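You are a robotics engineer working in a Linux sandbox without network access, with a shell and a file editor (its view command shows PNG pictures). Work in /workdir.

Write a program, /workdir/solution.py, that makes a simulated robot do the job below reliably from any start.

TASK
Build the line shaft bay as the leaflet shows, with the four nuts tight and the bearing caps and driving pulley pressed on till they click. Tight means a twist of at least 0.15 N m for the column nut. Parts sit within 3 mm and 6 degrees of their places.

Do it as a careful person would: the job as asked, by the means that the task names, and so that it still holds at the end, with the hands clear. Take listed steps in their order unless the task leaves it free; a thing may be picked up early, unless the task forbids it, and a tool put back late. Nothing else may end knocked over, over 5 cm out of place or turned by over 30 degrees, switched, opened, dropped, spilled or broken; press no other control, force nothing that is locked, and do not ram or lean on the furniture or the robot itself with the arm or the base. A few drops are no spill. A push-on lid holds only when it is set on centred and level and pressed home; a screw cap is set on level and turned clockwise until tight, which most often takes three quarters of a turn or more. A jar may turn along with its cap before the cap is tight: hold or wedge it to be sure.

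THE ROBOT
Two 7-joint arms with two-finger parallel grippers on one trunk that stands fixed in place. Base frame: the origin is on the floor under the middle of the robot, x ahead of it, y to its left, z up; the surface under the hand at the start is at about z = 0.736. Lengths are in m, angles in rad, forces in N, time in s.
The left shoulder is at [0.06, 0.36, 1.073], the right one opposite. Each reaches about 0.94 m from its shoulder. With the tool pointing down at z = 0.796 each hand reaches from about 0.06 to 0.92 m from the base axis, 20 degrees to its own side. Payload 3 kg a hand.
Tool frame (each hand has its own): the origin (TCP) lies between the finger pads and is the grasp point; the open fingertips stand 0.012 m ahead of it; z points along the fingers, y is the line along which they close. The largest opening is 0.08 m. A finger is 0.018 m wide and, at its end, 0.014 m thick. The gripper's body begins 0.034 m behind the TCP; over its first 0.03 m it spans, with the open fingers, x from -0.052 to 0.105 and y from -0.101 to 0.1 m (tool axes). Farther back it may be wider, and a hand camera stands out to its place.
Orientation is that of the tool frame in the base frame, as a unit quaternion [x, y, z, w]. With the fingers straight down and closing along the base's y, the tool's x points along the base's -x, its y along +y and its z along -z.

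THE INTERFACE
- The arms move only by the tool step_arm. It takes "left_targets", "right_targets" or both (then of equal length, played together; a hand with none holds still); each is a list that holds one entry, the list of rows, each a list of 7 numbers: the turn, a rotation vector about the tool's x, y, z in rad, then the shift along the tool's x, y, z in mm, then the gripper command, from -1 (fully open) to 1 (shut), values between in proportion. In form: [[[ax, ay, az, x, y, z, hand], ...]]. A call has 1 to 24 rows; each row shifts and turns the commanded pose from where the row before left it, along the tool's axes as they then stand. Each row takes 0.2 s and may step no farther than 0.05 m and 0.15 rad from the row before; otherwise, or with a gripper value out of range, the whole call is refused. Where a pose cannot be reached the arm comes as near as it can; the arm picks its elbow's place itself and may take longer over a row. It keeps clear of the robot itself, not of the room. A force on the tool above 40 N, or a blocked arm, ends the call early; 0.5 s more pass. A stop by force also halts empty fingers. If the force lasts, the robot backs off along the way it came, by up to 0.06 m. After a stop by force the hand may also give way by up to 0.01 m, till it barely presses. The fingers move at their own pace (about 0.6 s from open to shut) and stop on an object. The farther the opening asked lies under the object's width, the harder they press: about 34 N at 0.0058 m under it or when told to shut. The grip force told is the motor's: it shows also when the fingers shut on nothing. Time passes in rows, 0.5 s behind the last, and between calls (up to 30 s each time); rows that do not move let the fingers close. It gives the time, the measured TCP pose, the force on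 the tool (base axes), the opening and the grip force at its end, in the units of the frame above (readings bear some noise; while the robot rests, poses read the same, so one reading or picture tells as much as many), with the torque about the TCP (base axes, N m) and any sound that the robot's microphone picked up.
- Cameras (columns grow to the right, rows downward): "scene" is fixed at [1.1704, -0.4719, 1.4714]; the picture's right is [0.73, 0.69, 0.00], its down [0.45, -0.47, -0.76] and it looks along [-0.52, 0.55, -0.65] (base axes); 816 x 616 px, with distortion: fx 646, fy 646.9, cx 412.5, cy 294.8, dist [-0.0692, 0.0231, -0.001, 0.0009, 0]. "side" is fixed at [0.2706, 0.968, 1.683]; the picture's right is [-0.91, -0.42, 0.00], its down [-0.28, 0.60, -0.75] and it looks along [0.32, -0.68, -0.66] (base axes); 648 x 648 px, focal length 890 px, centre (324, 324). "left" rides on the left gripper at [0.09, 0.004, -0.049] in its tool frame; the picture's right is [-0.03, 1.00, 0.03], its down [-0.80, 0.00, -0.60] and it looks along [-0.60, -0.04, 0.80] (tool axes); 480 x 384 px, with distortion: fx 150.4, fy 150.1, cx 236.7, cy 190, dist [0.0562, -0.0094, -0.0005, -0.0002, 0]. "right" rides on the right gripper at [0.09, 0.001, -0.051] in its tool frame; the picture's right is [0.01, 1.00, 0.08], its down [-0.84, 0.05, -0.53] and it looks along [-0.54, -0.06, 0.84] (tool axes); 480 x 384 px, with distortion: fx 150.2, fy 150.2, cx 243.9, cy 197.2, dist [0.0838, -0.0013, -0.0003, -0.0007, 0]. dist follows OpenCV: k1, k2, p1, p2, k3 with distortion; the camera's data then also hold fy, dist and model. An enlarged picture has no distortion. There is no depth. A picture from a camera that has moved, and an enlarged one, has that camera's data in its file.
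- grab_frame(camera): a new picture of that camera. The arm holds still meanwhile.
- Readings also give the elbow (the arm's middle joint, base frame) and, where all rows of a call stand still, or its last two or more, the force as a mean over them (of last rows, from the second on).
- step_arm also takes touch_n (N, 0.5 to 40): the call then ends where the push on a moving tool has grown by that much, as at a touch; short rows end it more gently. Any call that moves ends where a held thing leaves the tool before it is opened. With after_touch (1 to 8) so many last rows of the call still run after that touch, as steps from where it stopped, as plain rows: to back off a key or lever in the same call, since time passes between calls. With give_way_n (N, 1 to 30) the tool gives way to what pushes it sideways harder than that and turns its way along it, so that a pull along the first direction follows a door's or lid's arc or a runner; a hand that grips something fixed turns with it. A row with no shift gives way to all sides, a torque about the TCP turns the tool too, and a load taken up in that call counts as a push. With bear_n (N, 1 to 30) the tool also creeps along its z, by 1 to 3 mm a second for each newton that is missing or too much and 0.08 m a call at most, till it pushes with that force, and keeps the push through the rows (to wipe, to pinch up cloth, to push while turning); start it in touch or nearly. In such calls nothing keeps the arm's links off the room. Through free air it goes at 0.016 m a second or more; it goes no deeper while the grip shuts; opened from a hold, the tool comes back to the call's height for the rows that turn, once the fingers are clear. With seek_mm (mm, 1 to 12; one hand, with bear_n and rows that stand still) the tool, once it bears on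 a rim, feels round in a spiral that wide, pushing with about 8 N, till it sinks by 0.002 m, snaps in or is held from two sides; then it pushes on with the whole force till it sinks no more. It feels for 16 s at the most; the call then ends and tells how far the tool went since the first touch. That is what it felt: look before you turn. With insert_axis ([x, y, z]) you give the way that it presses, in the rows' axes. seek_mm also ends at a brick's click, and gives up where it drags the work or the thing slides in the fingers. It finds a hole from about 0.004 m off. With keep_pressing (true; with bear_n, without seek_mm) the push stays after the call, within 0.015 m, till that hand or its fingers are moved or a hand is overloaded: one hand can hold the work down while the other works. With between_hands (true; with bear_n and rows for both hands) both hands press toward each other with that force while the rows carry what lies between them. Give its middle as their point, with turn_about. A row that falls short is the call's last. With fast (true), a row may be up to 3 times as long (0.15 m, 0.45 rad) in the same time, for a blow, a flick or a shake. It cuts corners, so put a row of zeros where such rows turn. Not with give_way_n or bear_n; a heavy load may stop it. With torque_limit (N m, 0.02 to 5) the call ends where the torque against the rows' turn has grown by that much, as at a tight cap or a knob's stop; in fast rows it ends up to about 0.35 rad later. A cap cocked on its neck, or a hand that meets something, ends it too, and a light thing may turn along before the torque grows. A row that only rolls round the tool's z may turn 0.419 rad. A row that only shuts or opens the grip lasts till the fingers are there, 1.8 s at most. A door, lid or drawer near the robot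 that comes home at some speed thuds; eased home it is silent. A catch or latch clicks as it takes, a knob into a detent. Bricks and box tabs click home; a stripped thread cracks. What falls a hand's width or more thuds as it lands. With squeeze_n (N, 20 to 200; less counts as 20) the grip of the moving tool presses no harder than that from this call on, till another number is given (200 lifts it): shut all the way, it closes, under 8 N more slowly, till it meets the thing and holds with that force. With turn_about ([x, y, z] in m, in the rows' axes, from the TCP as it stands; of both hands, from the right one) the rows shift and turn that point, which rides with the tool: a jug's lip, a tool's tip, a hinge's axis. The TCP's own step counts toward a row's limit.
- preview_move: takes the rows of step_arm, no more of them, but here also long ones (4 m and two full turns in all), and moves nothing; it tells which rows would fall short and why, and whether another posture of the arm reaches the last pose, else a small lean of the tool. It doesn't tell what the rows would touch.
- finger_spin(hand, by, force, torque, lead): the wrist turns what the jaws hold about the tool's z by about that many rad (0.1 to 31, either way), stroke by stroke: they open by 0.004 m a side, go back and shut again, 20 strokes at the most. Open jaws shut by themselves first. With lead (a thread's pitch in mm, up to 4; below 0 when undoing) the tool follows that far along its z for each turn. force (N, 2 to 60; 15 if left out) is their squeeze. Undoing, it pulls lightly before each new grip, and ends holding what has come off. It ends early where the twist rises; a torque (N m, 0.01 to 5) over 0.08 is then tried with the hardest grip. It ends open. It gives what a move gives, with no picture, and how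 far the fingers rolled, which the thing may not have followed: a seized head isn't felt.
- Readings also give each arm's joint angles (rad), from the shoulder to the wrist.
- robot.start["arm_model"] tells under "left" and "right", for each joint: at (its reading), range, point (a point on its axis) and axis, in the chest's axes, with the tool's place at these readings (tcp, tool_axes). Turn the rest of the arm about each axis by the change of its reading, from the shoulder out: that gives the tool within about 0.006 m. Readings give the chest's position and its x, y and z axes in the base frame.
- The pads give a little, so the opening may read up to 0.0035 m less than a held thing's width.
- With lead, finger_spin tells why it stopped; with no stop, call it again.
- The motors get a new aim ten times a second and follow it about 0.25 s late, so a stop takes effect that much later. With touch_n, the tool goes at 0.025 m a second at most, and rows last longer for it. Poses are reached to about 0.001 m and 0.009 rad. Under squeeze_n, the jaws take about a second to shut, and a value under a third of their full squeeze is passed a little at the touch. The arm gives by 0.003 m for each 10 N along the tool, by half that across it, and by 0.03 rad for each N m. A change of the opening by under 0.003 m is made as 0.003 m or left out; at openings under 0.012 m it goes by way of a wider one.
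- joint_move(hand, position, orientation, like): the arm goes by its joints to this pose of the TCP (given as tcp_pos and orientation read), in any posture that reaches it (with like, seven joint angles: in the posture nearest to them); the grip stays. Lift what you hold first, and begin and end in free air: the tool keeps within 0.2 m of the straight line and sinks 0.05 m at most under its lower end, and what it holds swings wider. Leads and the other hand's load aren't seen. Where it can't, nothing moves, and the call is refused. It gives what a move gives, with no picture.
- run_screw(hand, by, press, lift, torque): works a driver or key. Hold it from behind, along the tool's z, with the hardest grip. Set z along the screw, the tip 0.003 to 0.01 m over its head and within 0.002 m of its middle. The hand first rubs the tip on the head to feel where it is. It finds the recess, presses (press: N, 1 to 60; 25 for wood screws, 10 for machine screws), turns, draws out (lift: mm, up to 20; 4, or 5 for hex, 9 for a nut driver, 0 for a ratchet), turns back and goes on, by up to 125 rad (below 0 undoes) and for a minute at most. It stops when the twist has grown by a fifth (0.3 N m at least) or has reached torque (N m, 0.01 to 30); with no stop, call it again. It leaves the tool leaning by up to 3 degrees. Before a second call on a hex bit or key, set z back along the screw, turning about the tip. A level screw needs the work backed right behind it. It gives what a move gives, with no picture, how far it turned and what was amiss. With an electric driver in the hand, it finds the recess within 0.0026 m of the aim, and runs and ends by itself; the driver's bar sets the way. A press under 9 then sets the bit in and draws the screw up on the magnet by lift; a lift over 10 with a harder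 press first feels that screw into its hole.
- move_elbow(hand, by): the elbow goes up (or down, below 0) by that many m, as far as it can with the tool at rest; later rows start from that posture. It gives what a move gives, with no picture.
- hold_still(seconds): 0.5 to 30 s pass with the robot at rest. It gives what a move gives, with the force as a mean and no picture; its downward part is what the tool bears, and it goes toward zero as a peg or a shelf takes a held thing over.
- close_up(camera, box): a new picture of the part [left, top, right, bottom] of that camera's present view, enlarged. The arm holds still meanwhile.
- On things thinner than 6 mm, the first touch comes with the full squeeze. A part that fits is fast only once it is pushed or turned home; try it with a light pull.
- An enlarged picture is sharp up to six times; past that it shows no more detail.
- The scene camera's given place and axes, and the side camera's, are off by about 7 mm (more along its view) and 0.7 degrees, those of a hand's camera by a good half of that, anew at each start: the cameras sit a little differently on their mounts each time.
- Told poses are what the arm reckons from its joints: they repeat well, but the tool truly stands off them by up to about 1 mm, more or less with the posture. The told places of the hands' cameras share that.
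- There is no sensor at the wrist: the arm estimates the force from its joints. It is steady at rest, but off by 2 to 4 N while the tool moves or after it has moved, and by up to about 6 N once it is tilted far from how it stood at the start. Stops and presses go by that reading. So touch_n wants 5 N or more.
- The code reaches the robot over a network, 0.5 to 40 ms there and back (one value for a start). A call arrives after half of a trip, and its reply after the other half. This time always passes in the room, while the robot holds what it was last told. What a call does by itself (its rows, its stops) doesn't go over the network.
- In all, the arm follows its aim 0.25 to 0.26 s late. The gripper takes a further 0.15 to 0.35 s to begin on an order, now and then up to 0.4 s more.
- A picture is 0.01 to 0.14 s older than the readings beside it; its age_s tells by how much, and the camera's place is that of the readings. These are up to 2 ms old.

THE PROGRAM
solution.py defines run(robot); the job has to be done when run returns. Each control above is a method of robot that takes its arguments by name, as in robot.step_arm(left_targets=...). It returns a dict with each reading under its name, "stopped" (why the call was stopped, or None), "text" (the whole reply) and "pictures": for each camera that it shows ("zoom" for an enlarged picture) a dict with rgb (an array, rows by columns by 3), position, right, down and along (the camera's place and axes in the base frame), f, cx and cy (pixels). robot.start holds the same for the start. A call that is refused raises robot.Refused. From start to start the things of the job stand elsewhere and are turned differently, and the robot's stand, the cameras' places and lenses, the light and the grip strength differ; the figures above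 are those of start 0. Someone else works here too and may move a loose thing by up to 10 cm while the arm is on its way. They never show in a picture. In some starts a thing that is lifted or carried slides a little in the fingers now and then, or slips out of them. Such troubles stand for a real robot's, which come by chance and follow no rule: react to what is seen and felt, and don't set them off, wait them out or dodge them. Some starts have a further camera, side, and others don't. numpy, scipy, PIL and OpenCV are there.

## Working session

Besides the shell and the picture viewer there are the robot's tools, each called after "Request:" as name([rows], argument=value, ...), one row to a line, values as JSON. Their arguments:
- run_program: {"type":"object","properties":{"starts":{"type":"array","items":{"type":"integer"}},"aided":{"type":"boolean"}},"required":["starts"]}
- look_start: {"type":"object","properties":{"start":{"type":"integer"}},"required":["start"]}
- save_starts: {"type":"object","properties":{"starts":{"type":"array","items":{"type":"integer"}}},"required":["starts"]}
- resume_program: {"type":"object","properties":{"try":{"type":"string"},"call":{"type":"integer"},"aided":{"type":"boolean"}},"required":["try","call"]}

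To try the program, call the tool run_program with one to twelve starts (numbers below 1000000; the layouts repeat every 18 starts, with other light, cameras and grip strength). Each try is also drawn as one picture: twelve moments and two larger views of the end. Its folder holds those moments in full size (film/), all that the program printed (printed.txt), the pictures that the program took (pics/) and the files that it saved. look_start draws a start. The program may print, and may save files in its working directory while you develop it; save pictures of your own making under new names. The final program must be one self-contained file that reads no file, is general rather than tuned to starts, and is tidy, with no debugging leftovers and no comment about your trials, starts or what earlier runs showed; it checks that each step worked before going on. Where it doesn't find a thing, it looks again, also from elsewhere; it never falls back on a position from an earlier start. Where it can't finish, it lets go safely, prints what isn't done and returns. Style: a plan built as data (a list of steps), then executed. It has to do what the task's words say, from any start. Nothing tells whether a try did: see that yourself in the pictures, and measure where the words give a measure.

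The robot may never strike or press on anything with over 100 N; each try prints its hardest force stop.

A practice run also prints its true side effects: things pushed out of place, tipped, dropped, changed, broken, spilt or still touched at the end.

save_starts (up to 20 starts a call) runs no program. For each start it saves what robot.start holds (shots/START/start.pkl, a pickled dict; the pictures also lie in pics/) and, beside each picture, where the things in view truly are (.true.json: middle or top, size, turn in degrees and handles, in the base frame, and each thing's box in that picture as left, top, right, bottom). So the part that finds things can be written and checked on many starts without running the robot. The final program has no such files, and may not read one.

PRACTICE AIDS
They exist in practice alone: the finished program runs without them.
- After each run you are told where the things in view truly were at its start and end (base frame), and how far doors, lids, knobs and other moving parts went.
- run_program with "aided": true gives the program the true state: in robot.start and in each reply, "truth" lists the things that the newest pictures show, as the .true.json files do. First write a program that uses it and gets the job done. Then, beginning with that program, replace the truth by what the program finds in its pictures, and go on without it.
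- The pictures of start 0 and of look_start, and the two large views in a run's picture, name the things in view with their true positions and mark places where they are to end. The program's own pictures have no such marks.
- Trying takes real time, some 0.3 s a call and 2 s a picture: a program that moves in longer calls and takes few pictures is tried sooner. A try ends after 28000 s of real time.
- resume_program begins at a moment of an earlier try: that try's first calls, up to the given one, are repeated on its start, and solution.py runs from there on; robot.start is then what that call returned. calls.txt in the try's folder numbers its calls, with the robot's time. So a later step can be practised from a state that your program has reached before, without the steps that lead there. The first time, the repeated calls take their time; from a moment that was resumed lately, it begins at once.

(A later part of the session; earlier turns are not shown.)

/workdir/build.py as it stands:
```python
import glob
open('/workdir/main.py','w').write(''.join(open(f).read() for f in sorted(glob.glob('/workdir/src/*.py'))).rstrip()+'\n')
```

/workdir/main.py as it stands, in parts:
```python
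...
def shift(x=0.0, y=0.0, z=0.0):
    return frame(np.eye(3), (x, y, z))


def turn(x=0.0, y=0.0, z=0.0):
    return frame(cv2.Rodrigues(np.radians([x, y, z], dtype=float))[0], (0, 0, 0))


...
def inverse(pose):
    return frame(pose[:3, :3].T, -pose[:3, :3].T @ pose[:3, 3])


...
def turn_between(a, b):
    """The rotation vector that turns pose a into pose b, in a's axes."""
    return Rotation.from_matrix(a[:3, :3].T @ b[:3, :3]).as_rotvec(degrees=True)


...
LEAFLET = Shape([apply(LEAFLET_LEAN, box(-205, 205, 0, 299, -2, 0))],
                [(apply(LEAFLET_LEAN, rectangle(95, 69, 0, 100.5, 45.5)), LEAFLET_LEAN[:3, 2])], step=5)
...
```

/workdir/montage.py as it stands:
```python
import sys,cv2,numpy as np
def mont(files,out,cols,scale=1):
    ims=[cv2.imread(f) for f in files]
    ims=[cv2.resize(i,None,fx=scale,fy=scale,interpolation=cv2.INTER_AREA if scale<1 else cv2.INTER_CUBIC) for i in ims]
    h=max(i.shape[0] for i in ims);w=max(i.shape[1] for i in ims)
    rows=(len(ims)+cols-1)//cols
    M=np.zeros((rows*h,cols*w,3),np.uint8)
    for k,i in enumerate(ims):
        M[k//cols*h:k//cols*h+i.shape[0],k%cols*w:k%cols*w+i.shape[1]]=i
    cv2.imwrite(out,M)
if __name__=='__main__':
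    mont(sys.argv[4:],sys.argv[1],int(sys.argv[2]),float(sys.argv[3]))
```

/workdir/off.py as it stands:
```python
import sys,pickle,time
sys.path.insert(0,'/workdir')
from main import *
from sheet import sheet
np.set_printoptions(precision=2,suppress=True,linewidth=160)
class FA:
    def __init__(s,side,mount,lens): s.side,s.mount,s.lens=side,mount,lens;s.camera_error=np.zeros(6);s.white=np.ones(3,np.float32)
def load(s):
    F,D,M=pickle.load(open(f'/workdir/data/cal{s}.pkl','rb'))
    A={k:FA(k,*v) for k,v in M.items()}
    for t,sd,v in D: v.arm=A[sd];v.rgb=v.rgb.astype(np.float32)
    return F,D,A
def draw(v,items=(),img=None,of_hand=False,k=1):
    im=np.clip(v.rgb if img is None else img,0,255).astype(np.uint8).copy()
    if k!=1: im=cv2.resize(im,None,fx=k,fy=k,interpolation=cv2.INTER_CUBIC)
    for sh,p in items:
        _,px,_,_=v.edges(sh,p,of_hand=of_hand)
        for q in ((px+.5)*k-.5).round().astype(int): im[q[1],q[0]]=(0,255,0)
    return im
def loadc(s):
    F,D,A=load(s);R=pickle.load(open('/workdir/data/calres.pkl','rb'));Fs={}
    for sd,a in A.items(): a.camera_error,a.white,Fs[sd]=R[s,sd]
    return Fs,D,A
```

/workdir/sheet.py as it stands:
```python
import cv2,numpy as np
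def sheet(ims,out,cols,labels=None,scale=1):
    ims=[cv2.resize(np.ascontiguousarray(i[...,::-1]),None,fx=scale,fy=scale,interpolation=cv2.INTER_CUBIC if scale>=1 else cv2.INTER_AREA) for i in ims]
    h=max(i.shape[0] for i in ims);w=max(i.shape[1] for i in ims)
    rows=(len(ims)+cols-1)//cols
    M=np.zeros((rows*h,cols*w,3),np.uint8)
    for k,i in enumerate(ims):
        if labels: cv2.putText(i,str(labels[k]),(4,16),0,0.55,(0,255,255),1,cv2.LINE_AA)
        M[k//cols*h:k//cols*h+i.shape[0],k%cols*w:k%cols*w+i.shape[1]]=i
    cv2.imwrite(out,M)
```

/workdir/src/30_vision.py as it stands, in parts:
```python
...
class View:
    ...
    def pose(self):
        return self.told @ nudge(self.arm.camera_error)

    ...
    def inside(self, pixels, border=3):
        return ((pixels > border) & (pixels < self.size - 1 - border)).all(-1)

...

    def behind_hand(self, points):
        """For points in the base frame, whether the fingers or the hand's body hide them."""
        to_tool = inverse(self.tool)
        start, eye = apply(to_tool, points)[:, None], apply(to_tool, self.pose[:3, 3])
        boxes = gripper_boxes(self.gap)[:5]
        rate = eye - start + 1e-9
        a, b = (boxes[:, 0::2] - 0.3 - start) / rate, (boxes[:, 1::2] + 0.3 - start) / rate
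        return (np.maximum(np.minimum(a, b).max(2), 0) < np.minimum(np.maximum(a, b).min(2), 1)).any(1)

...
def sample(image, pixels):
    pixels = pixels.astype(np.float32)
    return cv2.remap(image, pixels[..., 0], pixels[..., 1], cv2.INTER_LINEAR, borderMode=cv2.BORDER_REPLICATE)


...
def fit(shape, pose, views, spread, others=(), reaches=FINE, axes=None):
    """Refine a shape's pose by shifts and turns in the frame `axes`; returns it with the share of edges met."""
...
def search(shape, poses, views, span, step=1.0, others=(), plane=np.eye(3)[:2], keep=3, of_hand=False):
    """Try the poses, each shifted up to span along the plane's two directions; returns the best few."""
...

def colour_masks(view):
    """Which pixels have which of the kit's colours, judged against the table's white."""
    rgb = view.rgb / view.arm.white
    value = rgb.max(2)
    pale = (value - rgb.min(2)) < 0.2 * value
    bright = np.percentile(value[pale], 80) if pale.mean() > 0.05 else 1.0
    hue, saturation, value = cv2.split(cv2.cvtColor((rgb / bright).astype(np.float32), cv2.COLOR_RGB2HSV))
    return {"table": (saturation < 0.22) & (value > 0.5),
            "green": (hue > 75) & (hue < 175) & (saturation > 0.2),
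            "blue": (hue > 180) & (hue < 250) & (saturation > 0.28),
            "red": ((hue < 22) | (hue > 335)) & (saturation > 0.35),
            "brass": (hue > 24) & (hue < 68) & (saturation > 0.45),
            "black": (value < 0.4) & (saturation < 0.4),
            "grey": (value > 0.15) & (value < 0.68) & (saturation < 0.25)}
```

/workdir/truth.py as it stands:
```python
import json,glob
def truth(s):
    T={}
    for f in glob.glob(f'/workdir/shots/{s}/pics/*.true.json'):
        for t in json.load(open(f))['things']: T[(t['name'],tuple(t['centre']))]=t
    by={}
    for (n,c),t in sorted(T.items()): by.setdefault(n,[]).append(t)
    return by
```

View /workdir/v/a.png

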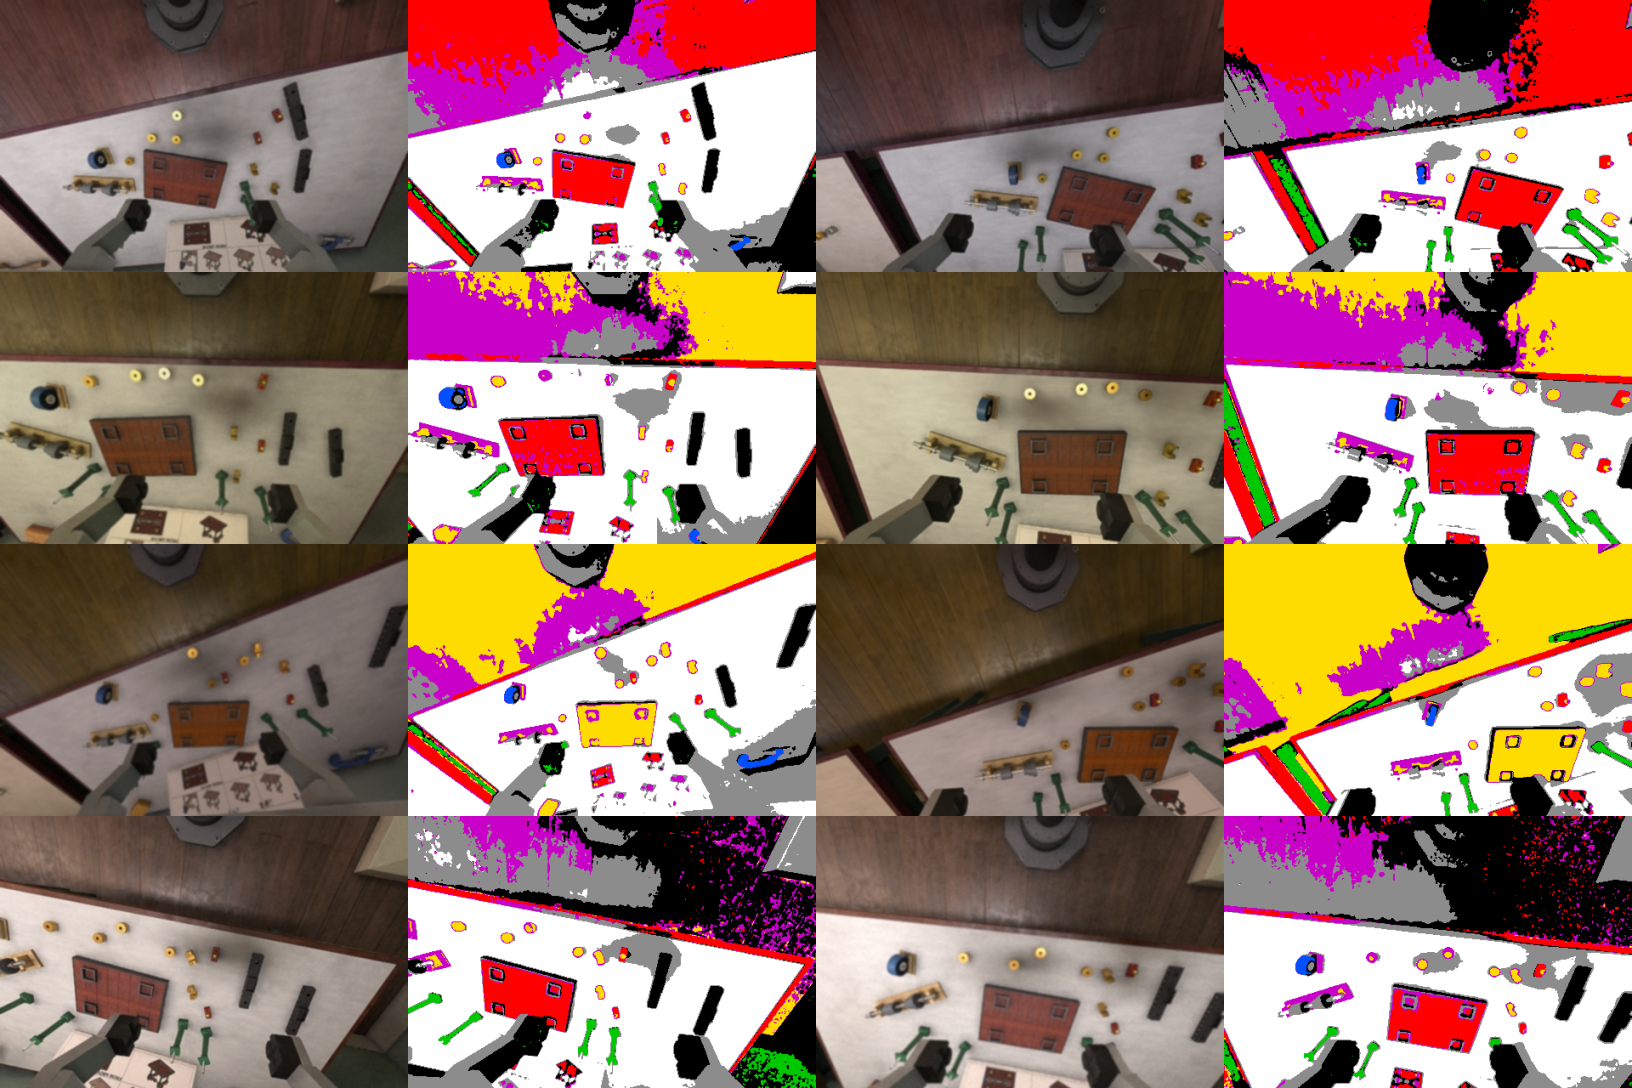

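```bash
cd /workdir; python - <<'EOF'
s=open('src/30_vision.py').read()
i=s.index('def colour_masks')
s=s[:i].rstrip()+'\n\n\n'
s=s.replace('def behind_hand(self, points):','def behind_hand(self, points, margin=0.3):').replace("(boxes[:, 0::2] - 0.3 - start) / rate, (boxes[:, 1::2] + 0.3 - start) / rate","(boxes[:, 0::2] - margin - start) / rate, (boxes[:, 1::2] + margin - start) / rate")
open('src/30_vision.py','w').write(s)
EOF
cat > src/35_chart.py <<'EOF'
# ---------------------------------------------------------------- colours and the chart of the table

CELL = 4.0
CELLS = np.stack(np.meshgrid(np.arange(340, 1160, CELL), np.arange(-820, 820, CELL), indexing="ij"), -1)


def table_white(views, table):
    """The colour of the table's cloth in these views."""
    points = np.array([(x, y, table) for x in range(580, 900, 10) for y in range(-500, 500, 10)], float)
    colours = []
    for view in views:
        pixels = view.pixels(points)
        colours.append(sample(view.rgb, pixels[view.inside(pixels) & ~view.behind_hand(points, 3)][None])[0])
    colours = np.vstack(colours)
    return np.median(colours[colours.min(1) >= np.percentile(colours.min(1), 65)], axis=0)


def colour_masks(view):
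    """Which pixels have which of the kit's colours, judged against the table's white."""
    rgb = view.rgb / view.arm.white
    value = rgb.max(2)
    pale = (value - rgb.min(2)) < 0.2 * value
    bright = np.percentile(value[pale], 80) if pale.mean() > 0.05 else 1.0
    hue, saturation, value = cv2.split(cv2.cvtColor((rgb / bright).astype(np.float32), cv2.COLOR_RGB2HSV))
    masks = {"table": (saturation < 0.17) & (value > 0.45),
             "green": (hue > 75) & (hue < 175) & (saturation > 0.2),
             "blue": (hue > 180) & (hue < 250) & (saturation > 0.25),
             "warm": ((hue < 70) | (hue > 330)) & (saturation > 0.2),
             "black": (value < 0.45) & (saturation < 0.4)}
    return {**masks, "any": ~masks["table"]}


def chart(views, z):
    """For each colour and each cell of the plane at height z, the share of the views that show it there."""
    points = np.dstack([CELLS, np.full(CELLS.shape[:2], z)])
    seen, totals = 0, {}
    for view in views:
        pixels, rays = view.pixels(points), points - view.pose[:3, 3]
        visible = view.inside(pixels) & (np.hypot(rays[..., 0], rays[..., 1]) < -1.7 * rays[..., 2])
        visible[visible] = ~view.behind_hand(points[visible], 3)
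        seen = seen + visible
        for colour, mask in colour_masks(view).items():
            totals[colour] = totals.get(colour, 0) + sample(mask.astype(np.float32), pixels) * visible
    return {colour: total / np.maximum(seen, 1) for colour, total in totals.items()}


def cells_of(points):
    return np.clip(((points[:, :2] - CELLS[0, 0]) / CELL).round().astype(np.int32), 0, np.array(CELLS.shape[:2]) - 1)


def grown(mask, margin):
    """A mask of cells, widened by a margin (or narrowed, if it is below zero)."""
    if margin < 0:
        return ~grown(~mask, -margin)
    return cv2.distanceTransform((~mask).astype(np.uint8), cv2.DIST_L2, 5) * CELL <= margin


def covered(clouds):
    """The cells under the convex outlines of the clouds."""
    mask = np.zeros(CELLS.shape[:2], np.uint8)
    for cloud in clouds:
        cv2.fillConvexPoly(mask, cv2.convexHull(np.ascontiguousarray(cells_of(cloud)[:, ::-1])), 1)
    return mask > 0


@dataclass
class Patch:
    """A connected group of cells, with the smallest rectangle round it."""
    points: np.ndarray
    centre: np.ndarray
    length: float
    width: float
    yaw: float


def patches(mask, least):
    """The patches of a mask that cover at least an area, the largest first."""
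    count, labels = cv2.connectedComponents(mask.astype(np.uint8))
    found = []
    for label in np.flatnonzero(np.bincount(labels.ravel(), minlength=count)[1:] * CELL ** 2 >= least) + 1:
        points = CELLS[labels == label]
        centre, sides, yaw = cv2.minAreaRect(points.astype(np.float32))
        found.append(Patch(points, np.array(centre), max(sides) + CELL, min(sides) + CELL,
                           yaw + 90 * (sides[1] > sides[0])))
    return sorted(found, key=lambda patch: -len(patch.points))


EOF
python build.py
cat > t10.py <<'EOF'
from off import *
pal={'table':(255,255,255),'black':(0,0,0),'green':(0,200,0),'blue':(0,80,255),'warm':(255,120,0)}
ims=[];ims2=[]
for s in (0,6,12,21):
    Fs,D,A=loadc(s);F=Fs['left'];z=F[2,3]
    if F[0,1]<0: F=F@turn(z=180)
    sv=[v for t,d,v in D if t=='survey']
    for a in A.values(): w=a.white;a.white=table_white([v for v in sv if v.arm is a],z);print(w,a.white)
    t=time.time();C=chart(sv,z+8);print(time.time()-t)
    im=np.full(CELLS.shape[:2]+(3,),(200,0,200),np.uint8)
    im[C['table']>.4]=255
    for k,c in pal.items():
        if k!='table': im[C[k]>.6]=c
    ims.append(im[::-1,::-1])
    t=time.time();vs=[sv[1],sv[3]]
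    cand=search(LEAFLET,[F@shift(0,170)@turn(z=y) for y in range(-30,31,3)],vs,120,4,plane=F[:3,:2].T*[[1],[.7]],keep=4)
    res=[fit(LEAFLET,p,vs,(8,8,1,0,0,3),reaches=(8,6,4,3,3)) for p in cand]
    P,m=max(res,key=lambda r:r[1]);print(s,[round(r[1],2) for r in res],(inverse(F)@P)[:3,3],turn_between(F,P),time.time()-t)
    ims2+=[draw(v,[(LEAFLET,P)])[120:] for v in vs]
sheet(ims,'v/b.png',2,scale=2);sheet(ims2,'v/c.png',4,scale=.85)
from montage import mont
a,b=cv2.imread('v/b.png'),cv2.imread('v/c.png');cv2.imwrite('v/a.png',np.vstack([a[:,:b.shape[1]],b]))
EOF
python t10.py
```

```text
[155.62 149.   146.62] [190.09 182.63 180.86]
[164.62 160.25 163.12] [172.12 167.61 172.59]
0.26317715644836426
0 [np.float64(0.39), np.float64(0.44), np.float64(0.38), np.float64(0.32)] [-80.22 104.66   0.03] [ 0.    0.   -2.32] 1.1630001068115234
[150.75 142.25 119.69] [178.57 169.48 143.08]
[193.38 183.38 155.12] [204.21 194.8  165.46]
0.1947319507598877
6 [np.float64(0.9), np.float64(0.81), np.float64(0.81), np.float64(0.62)] [-65.28 238.98   0.04] [ 0.    0.   -8.07] 1.0715522766113281
[133.38 120.91 117.75] [155.69 141.87 140.38]
[153.38 136.5  131.25] [167.99 150.05 144.11]
0.20673155784606934
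12 [np.float64(0.72), np.float64(0.72), np.float64(0.57), np.float64(0.58)] [-25.96 152.02   0.69] [ 0.    0.   22.68] 0.8662652969360352
[186.5 175.  168. ] [219.12 206.48 199.18]
[193.25 183.25 175.38] [202.84 192.86 187.47]
0.20048046112060547
21 [np.float64(0.82), np.float64(0.62), np.float64(0.58), np.float64(0.66)] [-65.51 192.94   0.36] [ 0.    0.   -2.18] 0.9493770599365234
```

View /workdir/v/a.png

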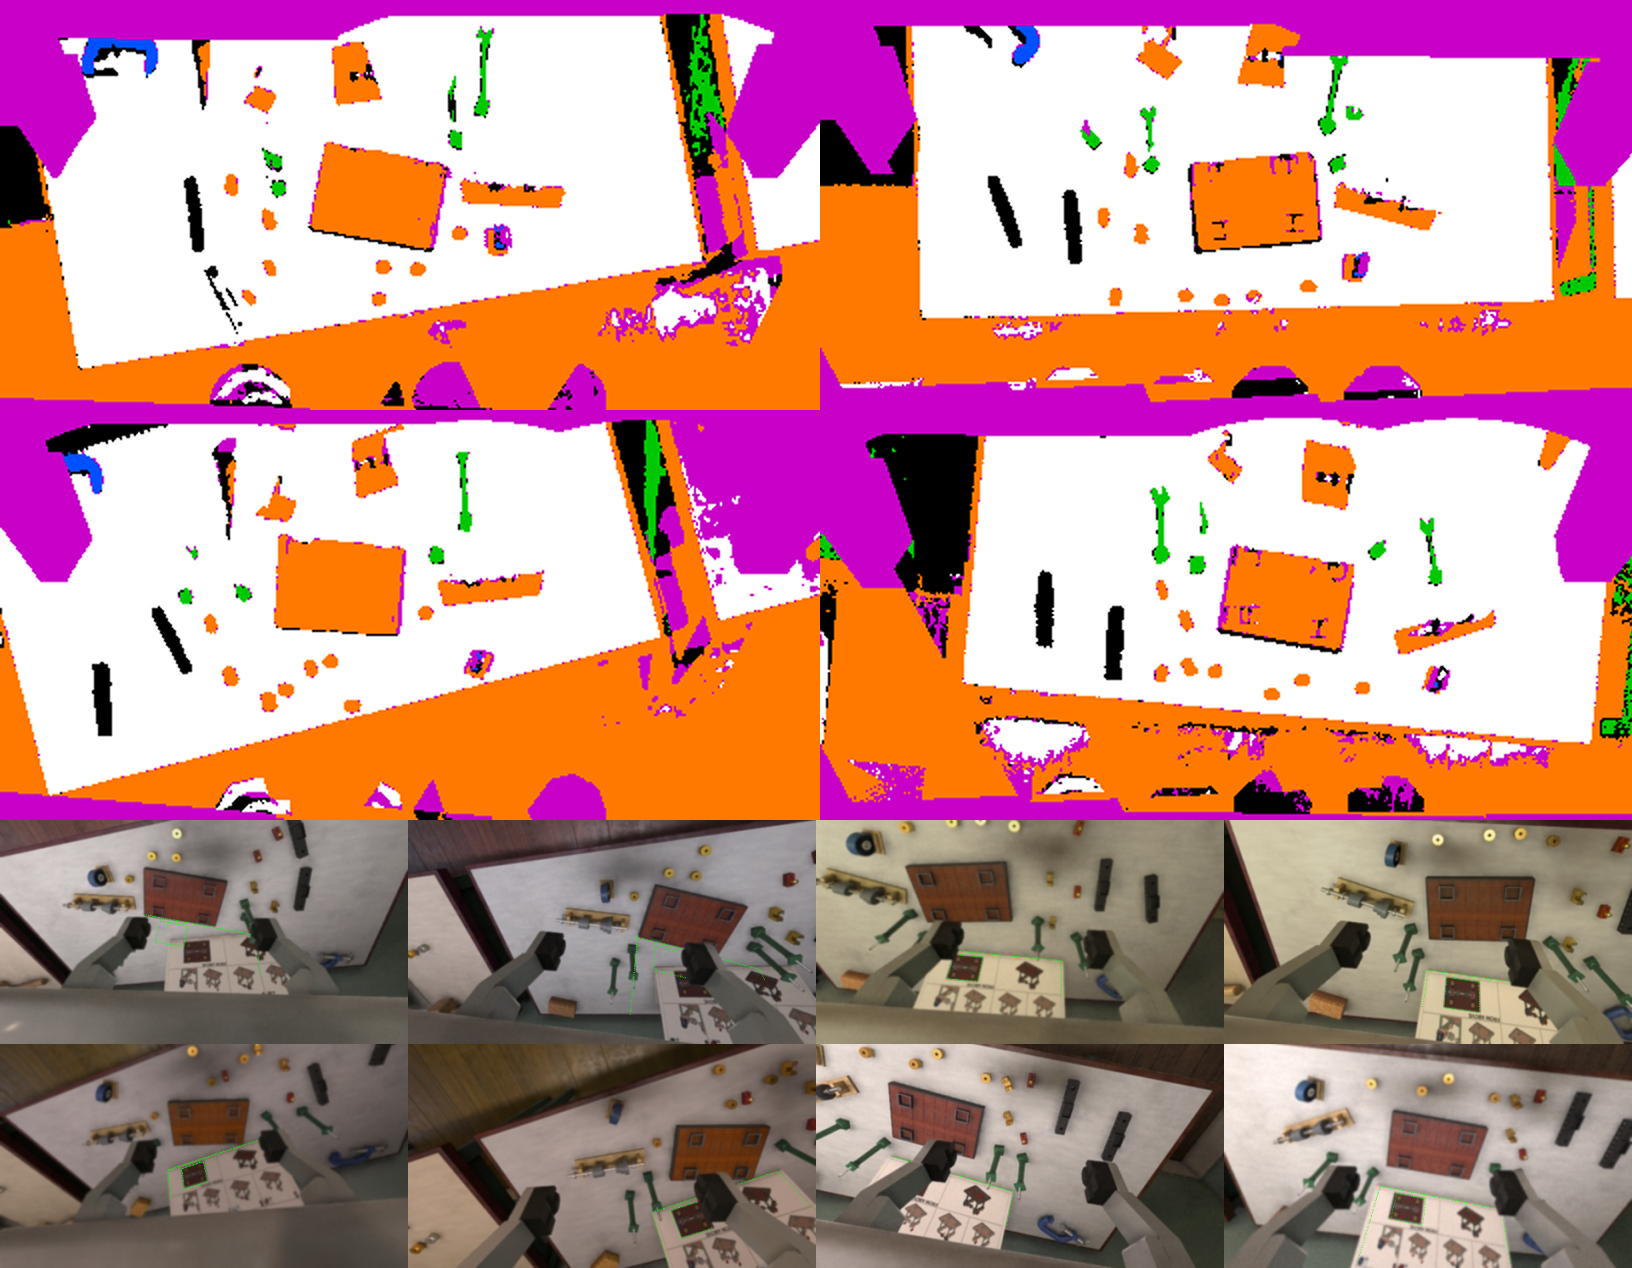

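```bash
cd /workdir && ls && wc -l src/*.py dev.py build.py off.py
```

```text
__pycache__
build.py
data
dev.py
main.py
montage.py
off.py
old
pics
runs
sheet.py
shots
solution.py
src
start0
states
t1.py
t10.py
t2.py
t3.py
t4.py
t5.py
t6.py
t7.py
t8.py
t9.py
truth.py
v
  178 src/10_geometry.py
   59 src/20_shapes.py
  222 src/30_vision.py
   87 src/35_chart.py
  164 src/40_arm.py
  146 src/50_bench.py
  152 src/60_skills.py
   76 dev.py
    2 build.py
   23 off.py
 1109 total
```

```bash
cd /workdir && cat src/10_geometry.py src/20_shapes.py
```

```text
"""Build the line shaft bay as its leaflet shows.

The hand cameras are calibrated against the finger pads and the bay floor. Every part is then found by
fitting a model of its edges to enlarged pictures: on the table, in the fingers and in its place.
PLAN, at the end of the file, lists the steps. Lengths are in mm and angles in degrees throughout.
"""
import itertools
from dataclasses import dataclass, field

import cv2
import numpy as np
from scipy.spatial import ConvexHull
from scipy.spatial.transform import Rotation


class Trouble(Exception):
    """A move or a step did not come out as it should."""


# ---------------------------------------------------------------- poses (4 x 4 matrices)

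def frame(axes, origin):
    pose = np.eye(4)
    pose[:3, :3], pose[:3, 3] = axes, origin
    return pose


def shift(x=0.0, y=0.0, z=0.0):
    return frame(np.eye(3), (x, y, z))


def turn(x=0.0, y=0.0, z=0.0):
    return frame(cv2.Rodrigues(np.radians([x, y, z], dtype=float))[0], (0, 0, 0))


def nudge(six):
    """A shift (the first three numbers) and a turn (the last three) in one pose."""
    return shift(*six[:3]) @ turn(*six[3:6])


def level(x, y, z, yaw):
    return shift(x, y, z) @ turn(z=yaw)


def inverse(pose):
    return frame(pose[:3, :3].T, -pose[:3, :3].T @ pose[:3, 3])


def apply(pose, points):
    return np.asarray(points, float) @ pose[:3, :3].T + pose[:3, 3]


def wrap(angle, period=360.0):
    return (angle + period / 2) % period - period / 2


def bearing_of(vector):
    return np.degrees(np.arctan2(vector[1], vector[0]))


def turn_between(a, b):
    """The rotation vector that turns pose a into pose b, in a's axes."""
    return Rotation.from_matrix(a[:3, :3].T @ b[:3, :3]).as_rotvec(degrees=True)


def distance(a, b):
    return np.linalg.norm(a[:3, 3] - b[:3, 3])


def angle_between(a, b):
    return np.linalg.norm(turn_between(a, b))


def blend(a, b, share):
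    axes = a[:3, :3] @ turn(*turn_between(a, b) * share)[:3, :3]
    return frame(axes, a[:3, 3] + (b[:3, 3] - a[:3, 3]) * share)


DOWN = turn(y=180)


def hand_pose(point, yaw, lean=0.0):
    """The tool at a point. At yaw 0 its camera is on the robot's side; lean tips the fingers away from it."""
    return level(*point, yaw) @ DOWN @ turn(y=-lean)


def hand_yaw(pose):
    return wrap(bearing_of(pose[:3, 1]) - 90)


# ---------------------------------------------------------------- shapes

def box(x0, x1, y0, y1, z0, z1):
    return np.array(list(itertools.product((x0, x1), (y0, y1), (z0, z1))), float)


def slab(width, length, z0, z1, x=0.0, y=0.0):
    return box(x - width / 2, x + width / 2, y - length / 2, y + length / 2, z0, z1)


def circle(diameter, at, axis=2, y=0.0):
    angles = np.arange(36) * np.pi / 18
    points = np.c_[np.cos(angles) * diameter / 2, np.sin(angles) * diameter / 2, np.full(36, float(at))]
    return np.roll(points, axis - 2, axis=1) + (0, y, 0)


def turned(*profile, axis=2, y=0.0):
    """A convex body of revolution, from pairs of a diameter and a place along the axis."""
    return np.vstack([circle(diameter, at, axis, y) for diameter, at in profile])


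def rod(diameter, start, end, axis=2, y=0.0):
    return turned((diameter, start), (diameter, end), axis=axis, y=y)


def rectangle(width, length, z, x=0.0, y=0.0):
    return slab(width, length, z, z, x, y)[[0, 4, 6, 2]]


class Shape:
    """A union of convex solids, with marks (a closed line and the normal of its face) drawn on them."""

    def __init__(self, solids, marks=(), step=1.5, creases=True):
        self.planes, lines, skin = [], [], []
        for corners in solids:
            hull = ConvexHull(corners)
            self.planes.append(np.unique(hull.equations.round(5), axis=0))
            for i, others in enumerate(hull.neighbors):
                for j in others[others > i]:
                    n1, n2 = hull.equations[i, :3], hull.equations[j, :3]
                    if n1 @ n2 < 0.9999:
                        a, b = corners[np.intersect1d(hull.simplices[i], hull.simplices[j])]
                        lines.append((a, b, n1, n2, creases and n1 @ n2 < 0.8))
                skin.append(self._cover(*corners[hull.simplices[i]], 2 * step))
        for outline, normal in marks:
            lines += [(a, b, normal, normal, True) for a, b in zip(outline, np.roll(outline, 1, axis=0))]
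        samples = []
        for a, b, n1, n2, crease in lines:
            length = np.linalg.norm(b - a)
            count = max(1, int(length / step))
            samples += [np.r_[a + (b - a) * (k + 0.5) / count, (b - a) / length, n1, n2, crease, min(1, length / step)]
                        for k in range(count)]
        self.samples = np.array(samples)
        points = np.vstack(skin or [self.samples[:, :3]])
        self.cloud = points[np.unique((points / (2 * step)).round(), axis=0, return_index=True)[1]]
        self.low, self.high = points.min(0), points.max(0)
        self.corners = box(*np.c_[self.low, self.high].ravel())
        self.middle = (self.low + self.high) / 2

    @staticmethod
    def _cover(a, b, c, step):
        count = int(max(np.linalg.norm(b - a), np.linalg.norm(c - a), np.linalg.norm(c - b)) / step) + 1
        u, v = np.mgrid[:count + 1, :count + 1].reshape(2, -1)
        keep = u + v <= count
        return a + np.outer(u[keep] / count, b - a) + np.outer(v[keep] / count, c - a)

    def hides(self, points, eye, margin=-0.15):
        """For each point, whether this shape stands between it and the eye."""
        hidden = np.zeros(len(points), bool)
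        for planes in self.planes:
            outside = points @ planes[:, :3].T + planes[:, 3] - margin
            rate = (eye - points) @ planes[:, :3].T + 1e-9
            cross = -outside / rate
            enter = np.where(rate < 0, cross, 0).max(1)
            leave = np.where(rate > 0, cross, 1).min(1)
            hidden |= np.maximum(enter, 0) < np.minimum(leave, 1)
        return hidden

    def edges(self, eye):
        """Points, directions and weights of the edges that an eye sees."""
        s = self.samples
        first = ((eye - s[:, :3]) * s[:, 6:9]).sum(1) > 0
        second = ((eye - s[:, :3]) * s[:, 9:12]).sum(1) > 0
        s = s[(first != second) | (first & (s[:, 12] > 0))]
        s = s[~self.hides(s[:, :3], eye)]
        return s[:, :3], s[:, 3:6], s[:, 13]


UP = np.array([0.0, 0.0, 1.0])
ALONG = np.array([1.0, 0.0, 0.0])
SIDES = (-1, 1)

# Places in the bay floor's frame: x runs along the shaft towards the pulley, y away from the robot.
FRAME_X, STUD_Y = 75.0, 55.0
DECK_Z, CAPITAL_Z, GIRDER_TOP_Z, SHAFT_Z, CHEEK_Z = 20.0, 124.0, 140.0, 155.6, 162.0
SHAFT_X, PULLEY_X = 12.7, 96.0
SOCKETS = [(x * FRAME_X, y * STUD_Y) for y in (1, -1) for x in SIDES]


def socket_walls(x, y):
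    wall = np.array([(u, v, z) for u in (-17.6, 17.6)
                     for v, z in ((14.4, 20), (17.6, 20), (14.4, 29.2), (17.6, 29.2), (16.6, 30.5))])
    return [apply(level(x, y, 0, yaw), wall) for yaw in (0, 90, 180, 270)]


WALLS = [wall for socket in SOCKETS for wall in socket_walls(*socket)]
FLOOR = Shape([slab(249.4, 175.4, 0, 19.2)], step=3)
DECK = Shape(WALLS, [(rectangle(239.2, 167.8, 19.5), UP)], step=2, creases=False)
COLUMN = Shape([slab(27.9, 27.9, 0, 13.6), turned((24, 13), (24, 16.6), (16, 20.5)), turned((16.9, 15), (14.8, 101)),
                turned((14, 90), (22, 99.9)), slab(23.7, 23.7, 99.8, 104.1), turned((5.8, 103), (5.8, 132), (3.6, 133.6))])
GIRDER = Shape([slab(23.7, 145.8, 0, 16), slab(23.5, 38.8, 16, 22.6)],
               [(circle(7.9, 16, y=side * STUD_Y), UP) for side in SIDES], step=2)
NUT = Shape([rod(23.9, 4.2, 15.6)], [(circle(6.8, 15.6), UP)])
BEARING = Shape([slab(16, 32, 0, 10.5)]
                + [np.vstack([box(-8, 8, side * 5.5, side * 16, 10.5, 19.5), box(-8, 8, side * 7.3, side * 16, 21, 21.8)])
                   for side in SIDES]
                + [turned((4, 21.8), (4, 27.8), (2, 29.3), y=side * 11.2) for side in SIDES], step=1.2)
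CAP = Shape([slab(15.8, 32.9, 0, 11.7), turned((11, 15.8), (11, 21.8), (8, 23.3), (3, 24))],
            [(circle(5.1, 11.7, y=side * 11.2), UP) for side in SIDES], step=1.2)
SHAFT = Shape([turned((8, -105), (9.9, -103.9), (9.9, 103.9), (8, 105), axis=0)]
              + [rod(17.8, x, x + 4, axis=0) for x in (-77.7, 48.3, 82.7)]
              + [rod(*size, axis=0) for size in ((41.7, -60.3, -49.1), (34, -49.1, -38.1), (25.8, -38.1, -27.6),
                                                 (31.9, 5.5, 33.1))], step=2)
PULLEY = Shape([rod(51.9, -8.7, 8.7, axis=0)],
               [(circle(diameter, side * 8.7, axis=0), side * ALONG) for diameter in (46.1, 19.3) for side in SIDES],
               step=2)
CRADLE = Shape([box(-100, 80, -24, 24, -33, -27), box(-96, 72, -16, 16, -27, 2)], step=3)
RACK = Shape([slab(36, 58, -30, -18)], step=3)
LEAFLET_LEAN = turn(x=60)
LEAFLET = Shape([apply(LEAFLET_LEAN, box(-205, 205, 0, 299, -2, 0))],
                [(apply(LEAFLET_LEAN, rectangle(95, 69, 0, 100.5, 45.5)), LEAFLET_LEAN[:3, 2])], step=5)


def gripper_boxes(gap):
    """The hand as boxes (x0, x1, y0, y1, z0, z1) in the tool frame: pads, fingers, body, camera, wrist."""
    half = gap / 2
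    return np.array([(-9, 9, half, half + 14, -6, 12), (-9, 9, -half - 14, -half, -6, 12),
                     (-11, 11, half + 5, half + 27, -34, -8), (-11, 11, -half - 27, -half - 5, -34, -8),
                     (-33, 33, -101, 101, -105, -34), (-52, -33, -20, 20, -90, -45),
                     (33, 110, -20, 20, -85, -35), (-60, 60, -60, 60, -280, -105)], float)


def pad_shape(gap):
    """The edges of the finger pads that the hand's own camera sees sharply."""
    lines = np.array([((8.7, 2, 10.3), (8.7, 6.5, 10.3)), ((-8.7, 1.5, -5), (-8.7, 6.5, -5)),
                      ((8.7, 9.43, -4.5), (8.7, 9.43, 9.5)), ((7.7, 8.04, -5.3), (-7.7, 8.04, -5.3))])
    return Shape([], [((line + (0, gap / 2, 0)) * (1, side, 1), ALONG) for line in lines for side in SIDES], step=1)
```

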